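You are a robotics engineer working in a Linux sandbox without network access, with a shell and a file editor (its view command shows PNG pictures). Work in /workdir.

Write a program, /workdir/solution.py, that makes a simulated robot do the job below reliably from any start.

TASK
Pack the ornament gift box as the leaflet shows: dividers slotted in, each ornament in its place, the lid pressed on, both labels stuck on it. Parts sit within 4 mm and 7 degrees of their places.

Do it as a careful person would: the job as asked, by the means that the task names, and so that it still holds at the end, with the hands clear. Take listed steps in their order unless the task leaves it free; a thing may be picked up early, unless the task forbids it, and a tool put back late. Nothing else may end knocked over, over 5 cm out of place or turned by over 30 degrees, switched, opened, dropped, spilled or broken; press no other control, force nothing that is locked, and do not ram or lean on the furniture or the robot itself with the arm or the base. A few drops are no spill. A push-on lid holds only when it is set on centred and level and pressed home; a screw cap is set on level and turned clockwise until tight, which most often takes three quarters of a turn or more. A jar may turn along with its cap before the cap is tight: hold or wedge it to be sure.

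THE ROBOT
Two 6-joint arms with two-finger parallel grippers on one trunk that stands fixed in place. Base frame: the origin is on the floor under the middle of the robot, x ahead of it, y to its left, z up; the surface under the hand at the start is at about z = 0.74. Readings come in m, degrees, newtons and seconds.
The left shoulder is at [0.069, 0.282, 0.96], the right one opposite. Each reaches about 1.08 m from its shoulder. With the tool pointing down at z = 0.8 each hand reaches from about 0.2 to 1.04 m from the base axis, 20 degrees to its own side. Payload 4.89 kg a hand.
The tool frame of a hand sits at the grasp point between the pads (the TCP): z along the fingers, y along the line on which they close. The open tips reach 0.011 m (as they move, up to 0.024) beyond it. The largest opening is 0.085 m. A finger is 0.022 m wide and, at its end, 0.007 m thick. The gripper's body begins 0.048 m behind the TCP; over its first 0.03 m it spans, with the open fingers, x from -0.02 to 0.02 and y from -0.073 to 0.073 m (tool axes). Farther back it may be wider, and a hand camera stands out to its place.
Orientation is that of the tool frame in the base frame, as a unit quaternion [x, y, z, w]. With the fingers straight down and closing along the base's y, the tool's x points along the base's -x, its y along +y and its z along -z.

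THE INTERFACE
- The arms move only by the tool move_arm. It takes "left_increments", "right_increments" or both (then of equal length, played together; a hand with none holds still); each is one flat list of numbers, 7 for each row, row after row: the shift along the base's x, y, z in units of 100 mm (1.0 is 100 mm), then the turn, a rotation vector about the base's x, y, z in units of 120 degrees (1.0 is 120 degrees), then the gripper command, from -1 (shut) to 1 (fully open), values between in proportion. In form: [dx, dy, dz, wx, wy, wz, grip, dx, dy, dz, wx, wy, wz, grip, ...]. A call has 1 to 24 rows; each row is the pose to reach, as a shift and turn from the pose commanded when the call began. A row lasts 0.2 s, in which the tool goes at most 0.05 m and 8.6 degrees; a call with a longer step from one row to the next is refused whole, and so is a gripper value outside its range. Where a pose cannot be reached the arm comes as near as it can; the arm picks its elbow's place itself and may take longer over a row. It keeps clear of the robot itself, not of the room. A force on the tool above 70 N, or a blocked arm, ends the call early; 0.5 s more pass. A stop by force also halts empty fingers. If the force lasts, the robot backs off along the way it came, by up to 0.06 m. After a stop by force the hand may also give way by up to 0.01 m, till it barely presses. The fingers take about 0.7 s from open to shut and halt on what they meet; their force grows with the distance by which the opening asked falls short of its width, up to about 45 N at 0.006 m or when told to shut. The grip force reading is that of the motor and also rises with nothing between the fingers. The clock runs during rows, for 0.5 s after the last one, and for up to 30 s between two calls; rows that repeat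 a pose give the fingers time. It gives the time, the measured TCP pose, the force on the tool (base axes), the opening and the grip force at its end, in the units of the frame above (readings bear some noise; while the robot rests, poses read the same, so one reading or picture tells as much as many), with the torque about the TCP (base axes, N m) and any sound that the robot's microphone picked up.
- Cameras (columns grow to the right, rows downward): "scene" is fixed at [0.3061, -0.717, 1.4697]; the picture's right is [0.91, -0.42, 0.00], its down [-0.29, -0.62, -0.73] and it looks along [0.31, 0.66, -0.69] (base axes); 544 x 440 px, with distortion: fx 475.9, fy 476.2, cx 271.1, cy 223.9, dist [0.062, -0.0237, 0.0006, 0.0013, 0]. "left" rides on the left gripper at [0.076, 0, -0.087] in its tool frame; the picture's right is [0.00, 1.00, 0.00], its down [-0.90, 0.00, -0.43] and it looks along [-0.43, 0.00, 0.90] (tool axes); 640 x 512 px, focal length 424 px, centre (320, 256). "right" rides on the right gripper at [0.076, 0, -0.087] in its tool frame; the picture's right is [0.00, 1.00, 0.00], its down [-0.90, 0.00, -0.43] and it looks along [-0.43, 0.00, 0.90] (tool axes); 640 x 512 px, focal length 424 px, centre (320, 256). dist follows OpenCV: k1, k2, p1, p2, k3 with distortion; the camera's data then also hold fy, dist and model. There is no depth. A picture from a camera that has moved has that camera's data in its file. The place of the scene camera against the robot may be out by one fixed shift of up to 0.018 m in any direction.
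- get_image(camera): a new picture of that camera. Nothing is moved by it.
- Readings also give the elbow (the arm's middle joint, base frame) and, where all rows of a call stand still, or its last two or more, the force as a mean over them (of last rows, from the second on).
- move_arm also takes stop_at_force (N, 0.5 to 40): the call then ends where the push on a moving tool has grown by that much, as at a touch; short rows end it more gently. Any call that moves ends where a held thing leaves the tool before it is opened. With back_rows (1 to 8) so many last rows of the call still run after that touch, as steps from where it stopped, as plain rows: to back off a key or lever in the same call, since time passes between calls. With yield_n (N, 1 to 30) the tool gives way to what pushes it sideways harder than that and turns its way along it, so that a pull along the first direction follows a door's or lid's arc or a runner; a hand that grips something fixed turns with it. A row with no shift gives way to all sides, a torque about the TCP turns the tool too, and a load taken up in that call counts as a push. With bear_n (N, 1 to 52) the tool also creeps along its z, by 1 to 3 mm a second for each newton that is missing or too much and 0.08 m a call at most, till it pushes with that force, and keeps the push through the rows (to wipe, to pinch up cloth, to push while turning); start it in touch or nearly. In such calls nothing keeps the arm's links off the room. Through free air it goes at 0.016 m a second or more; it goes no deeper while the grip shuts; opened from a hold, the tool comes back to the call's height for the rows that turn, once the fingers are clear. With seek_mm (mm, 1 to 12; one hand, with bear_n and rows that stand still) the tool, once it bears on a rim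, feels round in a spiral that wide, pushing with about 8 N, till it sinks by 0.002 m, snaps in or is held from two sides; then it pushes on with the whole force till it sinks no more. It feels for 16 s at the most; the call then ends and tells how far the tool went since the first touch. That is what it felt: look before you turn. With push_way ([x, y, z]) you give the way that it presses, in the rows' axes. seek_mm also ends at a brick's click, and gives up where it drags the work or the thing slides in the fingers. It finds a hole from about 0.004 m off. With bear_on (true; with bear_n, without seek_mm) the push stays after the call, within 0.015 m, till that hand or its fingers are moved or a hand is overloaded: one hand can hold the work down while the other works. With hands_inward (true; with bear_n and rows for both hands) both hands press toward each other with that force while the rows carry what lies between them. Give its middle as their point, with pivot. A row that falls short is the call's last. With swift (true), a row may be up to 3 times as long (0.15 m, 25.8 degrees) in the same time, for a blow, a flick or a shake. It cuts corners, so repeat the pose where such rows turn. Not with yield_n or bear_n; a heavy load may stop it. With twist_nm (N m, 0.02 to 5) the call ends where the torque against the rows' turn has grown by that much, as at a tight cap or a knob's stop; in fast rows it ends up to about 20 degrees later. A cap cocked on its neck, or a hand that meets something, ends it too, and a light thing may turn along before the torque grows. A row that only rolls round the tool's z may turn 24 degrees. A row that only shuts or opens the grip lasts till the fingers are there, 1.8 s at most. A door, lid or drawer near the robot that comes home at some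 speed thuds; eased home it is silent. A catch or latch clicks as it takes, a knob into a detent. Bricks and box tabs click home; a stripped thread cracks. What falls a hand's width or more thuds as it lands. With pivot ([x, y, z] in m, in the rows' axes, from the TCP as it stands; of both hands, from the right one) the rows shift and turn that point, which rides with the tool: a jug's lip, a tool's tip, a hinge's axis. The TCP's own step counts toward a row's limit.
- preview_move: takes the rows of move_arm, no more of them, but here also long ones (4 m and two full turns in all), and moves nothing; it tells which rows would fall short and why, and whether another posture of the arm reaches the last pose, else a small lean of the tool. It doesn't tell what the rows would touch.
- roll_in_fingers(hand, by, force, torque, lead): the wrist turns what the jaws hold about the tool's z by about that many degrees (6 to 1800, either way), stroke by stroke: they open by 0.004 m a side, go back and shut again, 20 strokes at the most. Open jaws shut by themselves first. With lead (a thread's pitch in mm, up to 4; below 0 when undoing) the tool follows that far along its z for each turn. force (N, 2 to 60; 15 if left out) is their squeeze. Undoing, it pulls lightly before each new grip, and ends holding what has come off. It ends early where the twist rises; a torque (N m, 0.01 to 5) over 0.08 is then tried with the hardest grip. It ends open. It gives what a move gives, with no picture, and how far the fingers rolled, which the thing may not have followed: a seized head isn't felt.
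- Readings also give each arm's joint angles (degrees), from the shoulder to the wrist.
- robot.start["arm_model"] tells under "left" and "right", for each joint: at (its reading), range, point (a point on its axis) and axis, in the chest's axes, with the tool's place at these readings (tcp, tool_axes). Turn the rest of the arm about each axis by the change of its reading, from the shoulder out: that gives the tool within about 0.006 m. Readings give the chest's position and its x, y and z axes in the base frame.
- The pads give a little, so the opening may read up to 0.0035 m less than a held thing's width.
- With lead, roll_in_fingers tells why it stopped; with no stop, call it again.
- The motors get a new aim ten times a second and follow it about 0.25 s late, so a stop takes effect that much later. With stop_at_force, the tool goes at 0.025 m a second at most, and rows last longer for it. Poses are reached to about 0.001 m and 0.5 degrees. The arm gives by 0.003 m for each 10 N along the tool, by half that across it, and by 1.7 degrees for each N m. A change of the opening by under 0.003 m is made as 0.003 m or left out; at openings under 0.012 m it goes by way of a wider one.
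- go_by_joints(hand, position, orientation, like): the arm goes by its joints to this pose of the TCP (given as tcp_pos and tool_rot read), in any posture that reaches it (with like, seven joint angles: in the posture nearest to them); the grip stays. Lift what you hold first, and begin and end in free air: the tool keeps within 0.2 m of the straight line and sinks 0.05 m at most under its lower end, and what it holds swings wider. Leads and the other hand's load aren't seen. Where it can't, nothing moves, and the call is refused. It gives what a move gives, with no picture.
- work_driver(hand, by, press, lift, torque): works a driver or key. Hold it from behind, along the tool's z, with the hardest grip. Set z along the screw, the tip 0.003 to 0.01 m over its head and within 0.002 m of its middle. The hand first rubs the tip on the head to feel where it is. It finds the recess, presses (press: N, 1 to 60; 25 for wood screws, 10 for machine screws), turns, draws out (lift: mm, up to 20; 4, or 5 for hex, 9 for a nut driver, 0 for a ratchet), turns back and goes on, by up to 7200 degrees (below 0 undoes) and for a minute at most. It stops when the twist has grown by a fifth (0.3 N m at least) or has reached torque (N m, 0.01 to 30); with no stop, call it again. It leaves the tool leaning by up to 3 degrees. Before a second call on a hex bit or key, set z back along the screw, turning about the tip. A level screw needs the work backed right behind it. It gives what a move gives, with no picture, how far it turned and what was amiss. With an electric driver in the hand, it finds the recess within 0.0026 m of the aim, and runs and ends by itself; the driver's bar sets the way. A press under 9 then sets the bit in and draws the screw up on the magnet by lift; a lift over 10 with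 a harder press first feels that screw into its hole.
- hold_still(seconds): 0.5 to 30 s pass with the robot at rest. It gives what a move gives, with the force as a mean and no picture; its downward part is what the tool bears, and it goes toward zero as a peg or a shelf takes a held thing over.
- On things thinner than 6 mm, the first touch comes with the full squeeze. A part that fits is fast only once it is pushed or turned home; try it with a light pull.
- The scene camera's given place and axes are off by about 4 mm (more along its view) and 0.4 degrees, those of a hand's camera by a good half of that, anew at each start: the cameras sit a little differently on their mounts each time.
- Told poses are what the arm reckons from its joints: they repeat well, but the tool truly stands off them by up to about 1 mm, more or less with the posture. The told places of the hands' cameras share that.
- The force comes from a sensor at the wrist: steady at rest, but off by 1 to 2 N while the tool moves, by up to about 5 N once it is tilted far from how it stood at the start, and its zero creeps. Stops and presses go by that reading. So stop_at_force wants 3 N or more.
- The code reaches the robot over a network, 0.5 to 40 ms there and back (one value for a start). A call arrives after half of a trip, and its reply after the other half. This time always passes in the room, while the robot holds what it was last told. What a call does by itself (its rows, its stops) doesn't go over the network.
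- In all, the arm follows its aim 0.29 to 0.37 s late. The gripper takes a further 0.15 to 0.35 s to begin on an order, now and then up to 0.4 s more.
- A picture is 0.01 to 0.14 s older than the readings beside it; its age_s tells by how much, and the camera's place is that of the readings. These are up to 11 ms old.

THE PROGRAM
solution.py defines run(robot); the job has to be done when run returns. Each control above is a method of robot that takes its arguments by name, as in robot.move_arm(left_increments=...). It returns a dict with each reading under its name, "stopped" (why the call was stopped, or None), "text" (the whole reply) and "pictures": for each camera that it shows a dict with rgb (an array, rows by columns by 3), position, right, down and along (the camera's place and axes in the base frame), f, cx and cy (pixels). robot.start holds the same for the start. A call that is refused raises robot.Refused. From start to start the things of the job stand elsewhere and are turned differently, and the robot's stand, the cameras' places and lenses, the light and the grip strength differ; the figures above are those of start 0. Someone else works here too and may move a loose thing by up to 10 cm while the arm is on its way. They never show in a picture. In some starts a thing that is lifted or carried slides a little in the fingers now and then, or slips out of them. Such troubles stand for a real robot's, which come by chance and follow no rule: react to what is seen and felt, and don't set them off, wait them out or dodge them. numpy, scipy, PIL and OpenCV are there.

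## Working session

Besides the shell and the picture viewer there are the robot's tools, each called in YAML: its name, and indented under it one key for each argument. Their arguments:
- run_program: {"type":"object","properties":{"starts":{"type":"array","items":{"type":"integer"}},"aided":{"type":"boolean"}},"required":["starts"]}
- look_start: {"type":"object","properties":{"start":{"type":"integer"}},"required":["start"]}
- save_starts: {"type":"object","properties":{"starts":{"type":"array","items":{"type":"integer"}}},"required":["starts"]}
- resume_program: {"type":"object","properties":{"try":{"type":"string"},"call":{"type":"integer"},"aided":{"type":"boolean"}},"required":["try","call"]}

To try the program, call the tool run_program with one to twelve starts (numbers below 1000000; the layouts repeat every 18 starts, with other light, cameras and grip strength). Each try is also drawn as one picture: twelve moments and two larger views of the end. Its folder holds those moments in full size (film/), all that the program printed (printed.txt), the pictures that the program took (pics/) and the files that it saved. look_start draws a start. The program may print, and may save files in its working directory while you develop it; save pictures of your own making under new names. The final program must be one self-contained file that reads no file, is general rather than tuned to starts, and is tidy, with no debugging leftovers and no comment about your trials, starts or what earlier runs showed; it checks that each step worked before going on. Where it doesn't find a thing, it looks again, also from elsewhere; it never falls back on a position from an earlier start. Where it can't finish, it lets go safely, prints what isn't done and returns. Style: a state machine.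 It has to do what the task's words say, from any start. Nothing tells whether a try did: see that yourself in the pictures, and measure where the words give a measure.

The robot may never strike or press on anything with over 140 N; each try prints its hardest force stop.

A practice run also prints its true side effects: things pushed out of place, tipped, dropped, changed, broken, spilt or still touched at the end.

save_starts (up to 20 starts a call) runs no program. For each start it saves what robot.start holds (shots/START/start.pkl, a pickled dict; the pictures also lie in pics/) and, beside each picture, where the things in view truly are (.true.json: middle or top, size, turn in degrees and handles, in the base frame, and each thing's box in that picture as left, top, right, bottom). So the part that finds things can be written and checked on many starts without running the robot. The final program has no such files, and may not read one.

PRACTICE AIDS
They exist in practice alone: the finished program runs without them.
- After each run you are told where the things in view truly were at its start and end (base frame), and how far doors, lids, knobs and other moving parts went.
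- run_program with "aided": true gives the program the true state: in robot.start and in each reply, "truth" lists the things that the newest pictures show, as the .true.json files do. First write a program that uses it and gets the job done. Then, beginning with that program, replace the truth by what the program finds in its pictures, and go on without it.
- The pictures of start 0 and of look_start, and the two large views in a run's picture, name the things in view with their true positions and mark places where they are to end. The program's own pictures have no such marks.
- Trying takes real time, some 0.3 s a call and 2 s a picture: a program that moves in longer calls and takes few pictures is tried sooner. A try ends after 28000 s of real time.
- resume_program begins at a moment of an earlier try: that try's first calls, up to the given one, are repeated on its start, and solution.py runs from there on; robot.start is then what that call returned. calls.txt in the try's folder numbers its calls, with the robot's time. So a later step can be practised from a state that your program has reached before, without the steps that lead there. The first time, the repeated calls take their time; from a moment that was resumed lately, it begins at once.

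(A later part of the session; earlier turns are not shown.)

View /workdir/tmp/a.png

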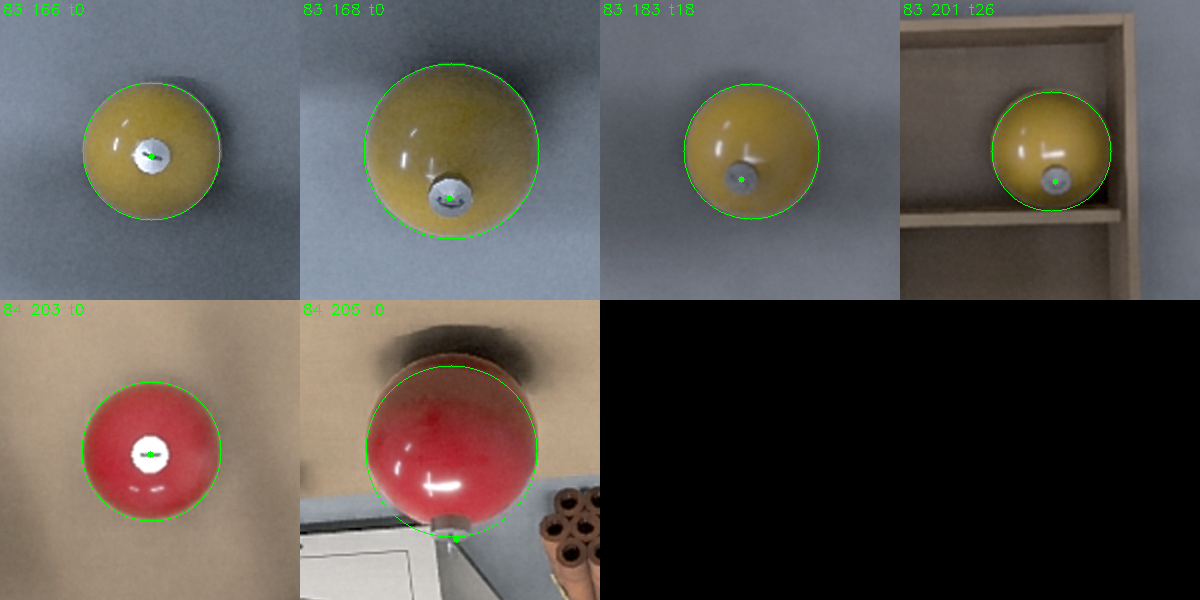

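```bash
cd /workdir && ls && wc -l src/*.py
```

```text
__pycache__
base_lib.py
best.py
build.sh
core.py
dev.py
dr.py
drift.py
ds.py
e1.py
ed.py
geo.py
harness.py
judge.py
layouts.txt
lg.py
mont.py
mounts.pkl
mv.py
off.py
pics
runs
shots
sm.py
sol.sh
solution.py
src
start0
t_b.py
t_bd.py
t_berry.py
t_bh.py
t_bow.py
t_bp.py
t_c.py
t_cal.py
t_cal2.py
t_cal3.py
t_cap.py
t_cap2.py
t_col.py
t_crop.py
t_crop2.py
t_disp.py
t_disp2.py
t_disp3.py
t_disp4.py
t_fall.py
t_fall2.py
t_fall3.py
t_fall4.py
t_fall5.py
t_fall6.py
t_fall7.py
t_far.py
t_fc.py
t_film.py
t_film2.py
t_film3.py
t_film4.py
t_film5.py
t_film6.py
t_fit.py
t_fix.py
t_hand.py
t_ho.py
t_hold.py
t_lab.py
t_lay.py
t_lid.py
t_lid2.py
t_lid3.py
t_lid4.py
t_lid5.py
t_lid6.py
t_lm.py
t_m1.py
t_mr.py
t_near.py
t_on.py
t_orn.py
t_roll.py
t_roll2.py
t_roll3.py
t_s.py
t_s2.py
t_spot.py
t_st.py
t_stub.py
t_stub2.py
t_surv.py
t_tr.py
t_tray.py
t_x.py
t_x2.py
t_x3.py
t_x4.py
tmp
tools_m.py
tr.py
viz.py
vr.py
vw.py
vz.py
   103 src/10_geometry.py
   102 src/20_view.py
   182 src/25_outline.py
   111 src/26_fixtures.py
   219 src/27_ornaments.py
   114 src/28_fallen.py
   276 src/30_arm.py
   261 src/40_bench.py
   273 src/50_steps.py
   315 src/52_divider.py
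   465 src/55_ornament.py
   414 src/60_lid.py
    60 src/70_run.py
  2895 total
```

```bash
cd /workdir && cat src/55_ornament.py
```

```text
@dataclass
class Push:
    """A push across a cell, in millimetres: with the back of the shut fingers, or with one pad of the open hand."""
    start: float            # y of the pushing face, as far back as the walls allow
    end: float
    height: float = 3.0     # of the finger tip over the tray's floor
    opening: float = 0.0
    lean: float = 0.0


@dataclass
class Way:
    """How one kind of ornament is handled, in millimetres. The cells leave no room for the fingers
    round its place, so it is set down beside it and pushed, or let go from a little higher.
    As they let go, the fingers may each spring some 3 mm wider than they are told to."""
    width: float            # between the pads
    squeeze: float          # the opening asked for
    release: float
    depth: float            # of the finger tips beyond its middle
    along: tuple            # places along it where it can be gripped
    down_y: float           # where it is set down
    drop: float = 0.0
    push: Push = None


WAYS = {
    "cone": Way(29.6, 26.6, 32, 5, (-4,), 32, push=Push(51.5, 39.3)),
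    "yarn": Way(31, 23, 37, 4, (0,), 33.5, push=Push(51.5, 40.8)),
    "gold": Way(35, 32, 37, 4.5, (0,), 60.3, drop=28),
    "red": Way(35, 32, 37, 4.5, (0,), 60.3, drop=28),
    "cinnamon": Way(28, 24, 31, 5, (0, 15, -15, 28, -28), 46.3, push=Push(30.5, 47.9)),
    "sprig": Way(25, 22, 31.5, 4.5, (0, -12, 12), 31.3, drop=16, push=Push(45, 34.7, 21, 65, 12)),
}
CAP_TILT = 48.5       # a little less than in the leaflet: the cap's weight rolls the ball on


class Ornament(Step):
    """Puts one ornament of a kind in its place: x, y (mm) and yaw in the tray."""
    vital = False

    def __init__(self, bench, name, kind, x, y, yaw):
        super().__init__(bench, name)
        self.kind, self.shape, self.way = kind, SHAPES[kind], WAYS[kind]
        self.place_in_tray = (x * MM, y * MM, self.shape.rest, yaw)
        self.thing = self.view = None
        self.cap = self.berries = None      # the directions of a bauble's cap, and of berries that are not on top
        self.lying = None       # where it is thought to lie in its cell
        self.pushed_to = None

    # ---- finding it

    def measure(self, views, frame, any_way=False, **plays):
        """Its frame near a rough one; None if nothing fits there."""
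        turns = {"cone": np.arange(0, 360, 45), "sprig": (0, 180)}.get(self.kind, (0,)) if any_way else (0,)
        share, frame = max((fit_ornament(views, self.kind, frame.moved((0, 0, t)), **plays) for t in turns),
                           key=lambda fit: fit[0])
        if self.kind == "sprig":
            berries, by_berries = match_berries(views, frame)
            frame = by_berries if berries > 0.6 else frame
        return frame if share > 0.5 else None

    def find(self):
        bench = self.bench
        likely = [t for t in bench.things if t.kind == self.kind
                  or (SHAPES[t.kind].colour == self.shape.colour and t.blur > 0.3)]
        if not likely:
            return State.SEARCH
        wanted = min(likely, key=lambda t: (t.kind != self.kind) + length(t.frame.pos - bench.tray.pos))
        bench.things.remove(wanted)
        self.view = bench.look_at(wanted.frame.pos)
        bench.note(self.view)
        near = [t for t in bench.things if t.kind == self.kind and length(t.frame.pos - wanted.frame.pos) < 0.04]
        if not near:
            return State.FIND
        self.thing = min(near, key=lambda t: t.blur + length(t.frame.pos - wanted.frame.pos))
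        start = self.view.on_level(self.view.project(self.thing.frame.pos), TABLE + 0.002 + self.shape.rest)
        frame = self.measure([self.view], Frame(start, self.thing.frame.yaw), True, z_play=0.3)
        if frame is None:
            bench.things.remove(self.thing)
            return State.FIND
        self.thing.frame = frame
        self.berries = berry_side(self.view, frame) if self.kind == "sprig" else None
        if self.berries is not None:
            return State.TURN_UP
        if self.move and self.is_near_place(frame):
            self.lying, self.pushed_to = frame, None
            return State.CHECK
        self.cap = self.look_for_cap() if self.kind in BAUBLES else None
        return State.PICK

    def is_near_place(self, frame):
        """Whether it has fallen into its cell in such a way that it can be brought to its place there."""
        along, across, turned = self.error(frame)
        set_down = self.way.down_y - abs(self.place_in_tray[1]) / MM
        return abs(along) < 8 and abs(across - set_down / 2) < abs(set_down) / 2 + 5 and abs(turned) < 15

    def look_for_cap(self):
        """The direction of a bauble's cap: seen from above or else from the sides. None if it does not show."""
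        bench, arm, views, centre = self.bench, self.bench.arm, [self.view], self.thing.frame.pos

        def look_from(yaws, slant):
            pose = next(bench.viewpoints(arm, centre, 0.17, slant, yaws), None)
            if pose and self.can_go(arm, pose):
                bench.travel(arm, pose, rest=2)
                views.append(arm.look())
                return (self.measure(views, self.thing.frame, z_play=3) or self.thing.frame).pos
            return centre

        cap, low = find_cap(self.view, self.kind, centre), (0.0, None)
        for yaw in arm.outward(centre) + np.array([0, 80, 155, -155, -80]):
            if cap is None and low[0] < 0.2:
                centre = look_from(yaw + span(15, 15), 63)
                cap, low = find_cap(views[-1], self.kind, centre), find_low_cap(views, centre)
        if cap is None:
            return low[1] if low[0] > 0.06 else None
        if squareness(views[-1], centre, cap) < 0.77:
            centre = look_from(bearing(-cap) + span(30, 15), min(np.degrees(np.arccos(cap[2])), 63))
            caps = [(view, find_cap(view, self.kind, centre)) for view in views]
            seen = [(squareness(view, centre, way), k) for k, (view, way) in enumerate(caps) if way is not None]
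            cap = caps[max(seen)[1]][1] if seen else cap
        return cap

    # ---- choosing a grip

    def holding(self, twist, lean=(0.0, 0.0, 0.0), along=0.0, depth=None):
        depth = self.way.depth if depth is None else depth
        return Hold(tips_at((along * MM, 0.0, 0.0), twist, lean, self.way.width * MM).backed(-depth * MM))

    def upright_grips(self, arm, frame, cap):
        """Picks after which the hand can put it straight down in the tray, each with its hold."""
        if cap is not None:
            first = np.cross(cap, (1.0, 0.01, 0.0) if cap[2] > 0.99 else UP)
            for angle, twist in itertools.product(range(0, 360, 15), (0, 180)):
                across = turn(cap * angle) @ first / length(first)
                hold = self.holding(twist)
                axes = np.column_stack([np.cross(across, cap), across, cap]) @ turn([0.0, -CAP_TILT, 0.0])
                pick = pose_from(frame.pos + axes @ hold.tool.pos, axes @ hold.tool.axes, 0.0)
                if length(pick.lean) < 58 and abs(across[2]) < 0.3:
                    yield arm.unwound(pick), hold
        else:
            for along, twist in itertools.product(self.way.along, (0, 180)):
                hold = self.holding(twist, along=along)
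                for yaw in range(0, 360, 15) if self.kind in BALLS else (0,):
                    yield hold.pose(arm, frame.moved((0, 0, yaw))), hold

    def openings(self):
        return 2 * self.shape.half[1] + np.array([0.016, 0.008])

    def set_down(self, turned=0.0):
        x, y, z, yaw = self.place_in_tray
        return self.bench.in_tray((x, np.sign(y) * self.way.down_y * MM, z + self.way.drop * MM, yaw + turned))

    def plan_direct(self, frame, cap):
        bench = self.bench
        clutter = bench.clutter(self.thing, max(TABLE, frame.pos[2] - self.shape.rest))
        for arm in bench.nearer_first(frame.pos):
            room, moves, ends = bench.room(arm), [], {}
            blocks = np.vstack([room, clutter])
            for (pick, hold), turned in itertools.product(self.upright_grips(arm, frame, cap),
                                                          (0, 180) if self.kind == "cinnamon" else (0,)):
                put = hold.pose(arm, self.set_down(turned))
                key = tuple(np.r_[put.pos, put.yaw].round(4))
                if key not in ends:
                    around = [put.shifted(y * heading(put.yaw + 90)) for y in (-0.035, 0.035)]
                    ends[key] = bench.is_free(arm, around + [put.at_height(CRUISE)], 0.03, room)
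                for opening in self.openings() if ends[key] else ():
                    gap = self.grasp_gap(arm, pick, opening, self.way.width * MM, blocks)
                    if gap >= 0:
                        turns = abs(pick.yaw - arm.outward(pick.pos)) + abs(put.yaw - arm.outward(put.pos))
                        cost = 0.00002 * turns + 0.3 * abs(hold.tool.pos[0]) - opening - min(gap, 0.006)
                        moves.append((cost, len(moves), Move(arm, pick, opening, hold, turn=turned), put))
                        break
            for _, _, move, put in sorted(moves)[:6]:
                if self.can_go(arm, move.pick.backed(0.05), put.at_height(CRUISE)):
                    return move
        return None

    def any_grips(self):
        """All grips with which it can be moved, the plainest first: the hold as the fingers come down and as they
        have closed, the opening that this takes in addition, and how far a finger may give way on the table."""
        leans = [np.zeros(3)] + [size * heading(way) for size in (12, 22, 32, 40, 48) for way in range(0, 360, 30)]
        twists = range(0, 360, 30) if self.kind in BALLS else (0, 180)
        styles = (0, 7, 0), (0, 4, 0), (0, 0, 0), (25, 3, 0), (-25, 3, 0), (45, 2, 0), (-45, 2, 0), (0, -1, 5.5)
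        for skew, depth, give in styles:
            for lean, along, twist in itertools.product(leans, self.way.along, twists):
                if not ((skew or depth > 4) and self.kind in BALLS):
                    yield (self.holding(twist + skew, lean, along, depth),
                           self.holding(twist, lean @ spin(skew), along, depth),
                           0.036 * np.tan(np.radians(abs(skew))), give * MM)

    def plan_aside(self):
        """A move to a free place on the table; if it can be, one from where it can be taken straight to the tray."""
        bench, frame, width = self.bench, self.thing.frame, self.way.width * MM
        clutter = bench.clutter(self.thing, max(TABLE, frame.pos[2] - self.shape.rest))
        spots = bench.free_spots()
        spots = spots[:3] + spots[3::max(1, len(spots) // 8)]
        arms = [(arm, np.vstack([bench.room(arm), clutter]), np.vstack([bench.room(arm), bench.clutter(self.thing)]))
                for arm in bench.nearer_first(frame.pos)]
        halfway = None
        for (taking, hold, wider, give), (arm, here, there) in itertools.product(self.any_grips(), arms):
            pick = taking.pose(arm, frame)
            holds = [self.holding(0, (pitch, 0.0, 0.0)) for pitch in (0, 18, -45)] if self.kind in BALLS else [hold]
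            if self.cap is not None:
                least = 0.35 if halfway else min(0.35, self.cap[2] - 0.03)
                holds = [held for held in holds if held.tool.axes[2] @ pick.axes.T @ self.cap > least]
            fitting = (opening for opening in self.openings() + wider
                       if self.grasp_gap(arm, pick.backed(give), opening, width, here) >= 0)
            opening = holds and arm.joints(pick) and next(fitting, None)
            if not opening or not self.can_go(arm, pick.backed(0.05)):
                continue
            for held, spot, yaw in itertools.product(holds, spots, span(135, 45)):
                aside = Frame(spot + self.shape.rest * UP, arm.outward(spot) + yaw - held.tool.yaw)
                put = held.pose(arm, aside)
                cap = None if self.cap is None else put.axes @ pick.axes.T @ self.cap
                if (self.grasp_gap(arm, put.backed(1.2 * give), self.way.release * MM + 0.004, width, there) >= 0
                        and self.can_go(arm, pick.backed(0.05), put.backed(0.05))):
                    halfway = halfway or Move(arm, pick, opening, held, aside)
                    if cap is not None and cap[2] < 0.35:
                        break
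                    if self.plan_direct(aside, cap):
                        return Move(arm, pick, opening, held, aside)
        return halfway

    # ---- moving it

    def pick(self):
        planned = self.thing.frame
        move = (self.berries is None and self.plan_direct(planned, self.cap)) or self.plan_aside()
        if move is None:
            return State.MAKE_ROOM
        self.move = move
        view = self.hover()
        frame = self.measure([self.view, view], planned, z_play=3)
        again = frame and self.measure([view], frame, z_play=0.01)
        if again is None or length(again.pos - frame.pos) > 0.003 or length(flat(frame.pos - planned.pos)) > 0.005:
            self.bench.note(view)
            return State.FIND
        frame = Frame(frame.pos, planned.yaw) if self.kind in BALLS else frame
        move.pick = Hold.of(planned, move.pick).pose(move.arm, frame)
        reach = self.shape.half[0] - self.shape.half[1]
        self.come_down()
        self.take(self.way.squeeze * MM, (0.018, 0.04), np.linspace((-reach, 0, 0), (reach, 0, 0), 5), 0.02)
        self.bench.things.remove(self.thing)
        self.lift()
        return State.SET_ASIDE if move.aside else State.PLACE

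    def roll(self, frame, shift, yaws):
        """Rolls it by a level shift, under finger tips at one of these yaws. False if the arms cannot do it."""
        top = frame.pos + self.shape.rest * UP - shift / 2
        hold_tray = self.bench.is_over_tray(frame.pos) and self.kind not in BAUBLES
        return any(self.drag(top, yaw, 2 * shift, hold_tray, self.thing) for yaw in yaws)

    def make_room(self):
        frame, reach = self.thing.frame, self.shape.half[0] - self.shape.half[1]
        spine = frame.place(corners((-reach / 2, reach / 2), (0,), (0,)))
        body = frame.place(self.shape.points[::5])
        for shift in self.roomy_shifts(body, spine, self.bench.clutter(self.thing), 0.021)[:12]:
            if self.roll(frame, shift, bearing(shift) + np.array([0, 90])):
                self.thing.frame = replace(frame, pos=frame.pos + shift)
                return State.FIND
        raise Trouble("no arm can take it")

    def turn_up(self):
        """Rolls a sprig's berries to the top; where there is no room for that, it is set aside first."""
        frame, shift = self.thing.frame, -0.019 * self.berries
        rolled_to = np.c_[frame.place(self.shape.points) + shift, np.zeros(len(self.shape.points))]
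        has_room = self.bench.is_over_tray(frame.pos) or clearance(self.bench.clutter(self.thing)[1:], rolled_to) > 0
        return State.FIND if has_room and self.roll(frame, shift, [bearing(shift)]) else State.PICK

    def set_aside(self):
        bench, move, arm = self.bench, self.move, self.move.arm
        put = move.hold.pose(arm, move.aside)
        bench.travel(arm, put.raised(0.035))
        if not arm.holds:
            raise Trouble("it has slipped out of the fingers")
        arm.touch(put, 4)
        arm.grip(self.way.release * MM + 0.004)
        arm.go(put.backed(0.05), step=0.012, rest=0)
        bench.things.append(Thing(self.kind, move.aside))
        return State.FIND

    def place(self):
        move, arm = self.move, self.move.arm
        if move.aside:
            return State.SET_ASIDE
        view = self.show_tray(move.hold.pose(arm, self.set_down(move.turn)).at_height(CRUISE - 0.02))
        expected = move.hold.frame(arm.actual)
        share, frame = fit_ornament([view], self.kind, expected, yaw_play=0.3, z_play=0.01)
        slide = expected.local(frame.pos)[0]
        if share > 0.8 and abs(slide) > 0.005 and self.kind not in BAUBLES:
            move.hold = Hold.of(Frame(expected.place((slide, 0, 0)), expected.yaw), arm.actual)
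        put = move.hold.pose(arm, self.set_down(move.turn))
        arm.go(put.at_height(RIM + 0.045), rest=0)
        return self.lower(put)

    def lower(self, put):
        """Sets it down in its cell and draws the hand out."""
        arm = self.move.arm
        if arm.touch(put, 4) and arm.pose.pos[2] > put.pos[2] + (0.005 if self.way.drop else 0.012):
            raise Trouble("it met something on the way down")
        arm.grip(self.way.release * MM)
        arm.go(put.at_height(RIM + 0.04), step=0.008, rest=0)
        self.lying, self.pushed_to = self.set_down().moved((0, 0, 0, -self.way.drop)), None
        return State.CHECK

    # ---- bringing it to its exact place

    def error(self, frame):
        """How far a frame is from its place: along the cell and outward (mm), and turned (degrees)."""
        goal = self.bench.in_tray(self.place_in_tray)
        along, across, _ = (frame.pos - goal.pos) @ spin(self.bench.tray.yaw) / MM
        turned = 0.0 if self.kind in BALLS else wrap(frame.yaw - goal.yaw, 180 if self.kind == "cinnamon" else 360)
        return along, across * np.sign(self.place_in_tray[1]), turned

    def see_in_cell(self, arm=None):
        """Measures the tray anew, and then its frame where it is thought to lie; None if it is not there."""
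        bench = self.bench
        for _ in range(4):
            view = bench.look_at(self.lying.pos + 0.3 * flat(bench.tray.pos - self.lying.pos), 0.25, arm)
            before = bench.tray
            if bench.track_tray(view):
                break
            bench.refind_tray(bench.arm)
            self.lying = Frame(bench.tray.place(before.local(self.lying.pos)),
                               self.lying.yaw + bench.tray.yaw - before.yaw)
        else:
            raise Trouble("the tray cannot be measured")
        bench.note(view)
        frame = self.measure([view], self.lying, z_play=0.01)
        if (frame is None or length(frame.pos - self.lying.pos) > 0.02
                or (self.kind == "sprig" and berry_side(view, frame) is not None)):
            return None
        return frame

    def check(self):
        bench = self.bench
        frame = self.lying = self.lying and self.see_in_cell(self.move.arm)
        if frame is None:
            return State.FIND
        bench.things = [t for t in bench.things if SHAPES[t.kind].colour != self.shape.colour
                        or (np.abs(frame.local(t.frame.pos)) > self.shape.half)[:2].any()]
        along, across, turned = self.error(self.lying)
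        if self.way.push and (self.is_short() or self.is_off_line()):
            return State.CORRECT
        bench.packed.append((self.kind, self.place_in_tray))
        self.judge(np.hypot(along, across), turned)
        return State.DONE

    def is_short(self):
        push = self.way.push
        return self.error(self.lying)[1] * np.sign(push.start - push.end) > 1.8

    def is_off_line(self):
        """Whether a push would not do, and there is still room for the fingers round it."""
        along, across, turned = self.error(self.lying)
        near_set_down = abs(across + abs(self.place_in_tray[1]) / MM - self.way.down_y) < 3
        return near_set_down and (abs(along) > 2.2 or abs(turned) > 6)

    def correct(self):
        return self.shift() if self.is_off_line() else self.push()

    def shift(self):
        """Takes it again where it lies and sets it down in line with its place."""
        move, arm = self.move, self.move.arm
        along, _, turned = self.error(self.lying)
        move.hold = self.holding(round(move.hold.tool.yaw / 180) * 180, along=min(self.way.along, key=abs))
        put = move.hold.pose(arm, self.set_down(move.turn))
        pick = replace(put, yaw=put.yaw + turned).shifted(along * MM * heading(self.bench.tray.yaw))
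        self.bench.travel(arm, pick.at_height(RIM + 0.04), opening=self.way.release * MM, rest=3)
        if arm.touch(pick, 5) and arm.pose.pos[2] > pick.pos[2] + 0.004:
            raise Trouble("the fingers met something beside it")
        arm.squeeze(self.way.squeeze * MM, arm.pose)
        arm.go(pick.raised(0.003), put.raised(0.003), step=0.002)
        return self.lower(put)

    def push(self):
        """Pushes it across its cell; a further push goes as much farther as is still missing."""
        arm, push = self.move.arm, self.way.push
        x, y, _, yaw = self.place_in_tray
        direction, across = np.sign(push.end - push.start), self.error(self.lying)[1]
        end = push.end if self.pushed_to is None else self.pushed_to - across
        start = push.start + 1.5 * direction * min(self.visits[State.RECOVER], 2)
        if not push.opening:
            start = direction * max(direction * start, direction * (end + across) - 3)
        outward = np.sign(y) * heading(self.bench.tray.yaw + 90)

        def pose(face):
            at = self.bench.in_tray((x + self.way.along[0] * MM * np.cos(np.radians(yaw)),
                                     np.sign(y) * face * MM, push.height * MM, 0))
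            down = self.move.hold.tool.yaw + self.set_down(self.move.turn).yaw
            hand = arm.unwound(tips_at(at.pos, down, push.lean * direction * outward, push.opening * MM))
            sideways = hand.axes[:, 1] * np.sign(hand.axes[:, 1] @ outward) * direction
            return hand.shifted(sideways * MM * (push.opening / 2 if push.opening else -13))

        self.bench.travel(arm, pose(start).backed(0.045), opening=push.opening * MM, rest=4)
        if arm.touch(pose(start), 5) and arm.pose.pos[2] > pose(start).pos[2] + 0.004:
            raise Trouble("the fingers met something beside it")
        arm.go(pose(end), step=0.001)
        arm.go(pose(end - direction), pose(end - direction).backed(0.05), step=0.012, rest=0)
        self.lying, self.pushed_to = self.lying.moved((*(-across * outward[:2]), 0)), end
        return State.CHECK

    def recover(self):
        """What has slipped out is first looked for under the hand."""
        arm = self.bench.arm
        slipped, below = arm.load is not None and not arm.holds, at_height(arm.actual.pos, TABLE + self.shape.rest)
        state = super().recover()
        if slipped:
            self.lying = None
            with suppress(Trouble):
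                self.bench.note(self.bench.look_at(below, 0.32))
        return state


class Straighten(Step):
    """Rolls a bauble back that has rolled from its place, as it landed or while the rest was packed."""
    vital = False

    def __init__(self, bench, bauble):
        super().__init__(bench, f"straightening {bauble.name}")
        self.bauble, self.shift = bauble, None

    def find(self):
        bench, bauble = self.bench, self.bauble
        if (bauble.kind, bauble.place_in_tray) not in bench.packed:
            return State.DONE
        bauble.lying, bauble.flaw = bench.in_tray(bauble.place_in_tray), None
        return State.CHECK

    def check(self):
        bench, bauble = self.bench, self.bauble
        frame = bauble.lying = bauble.see_in_cell()
        if frame is None:
            bench.packed.remove((bauble.kind, bauble.place_in_tray))
            bauble.over = False
            return State.WAIT
        goal = bench.in_tray(bauble.place_in_tray)
        inward = np.arange(0, 0.003, 0.0003) * np.sign(goal.local(bench.tray.pos)[1])
        ends = np.vstack([frame.pos, goal.place(corners(span(0.0024, 0.0003), inward, (0,)))])
        shifts, distances = (ends - frame.pos) * (1, 1, 0), np.linalg.norm((ends - goal.pos)[:, :2], axis=1) / MM
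        angles = self.cap_errors(frame, goal, shifts)
        misfit = np.maximum(distances / 4, angles / 7)
        best = np.argmin(misfit[1:]) + 1
        if misfit[0] > max(0.8, misfit[best] + 0.25) and self.visits[State.CORRECT] < 3:
            self.shift = shifts[best]
            return State.CORRECT
        self.judge(distances[0], angles[0])
        return State.DONE

    def cap_errors(self, frame, goal, shifts):
        """By how many degrees its cap would be off once it has been rolled by each shift; 0 if that does not show."""
        bauble, wanted = self.bauble, goal.axes @ turn([0.0, CAP_TILT, 0.0]) @ UP
        view = self.bench.look_at(frame.pos, 0.18, slant=20, yaws=goal.yaw + 180 + span(15, 15))
        cap = find_cap(view, bauble.kind, (bauble.measure([view], frame, z_play=0.01) or frame).pos, wanted)
        if cap is None:
            return np.zeros(len(shifts))
        caps = Rotation.from_rotvec(np.cross(UP, shifts) / bauble.shape.rest).apply(cap)
        return np.degrees(np.arccos(np.clip(caps @ wanted, -1, 1)))

    def correct(self):
        if not self.bauble.roll(self.bauble.lying, self.shift, [self.bench.tray.yaw + 90]):
            raise Trouble("no arm can roll it")
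        return State.CHECK
```

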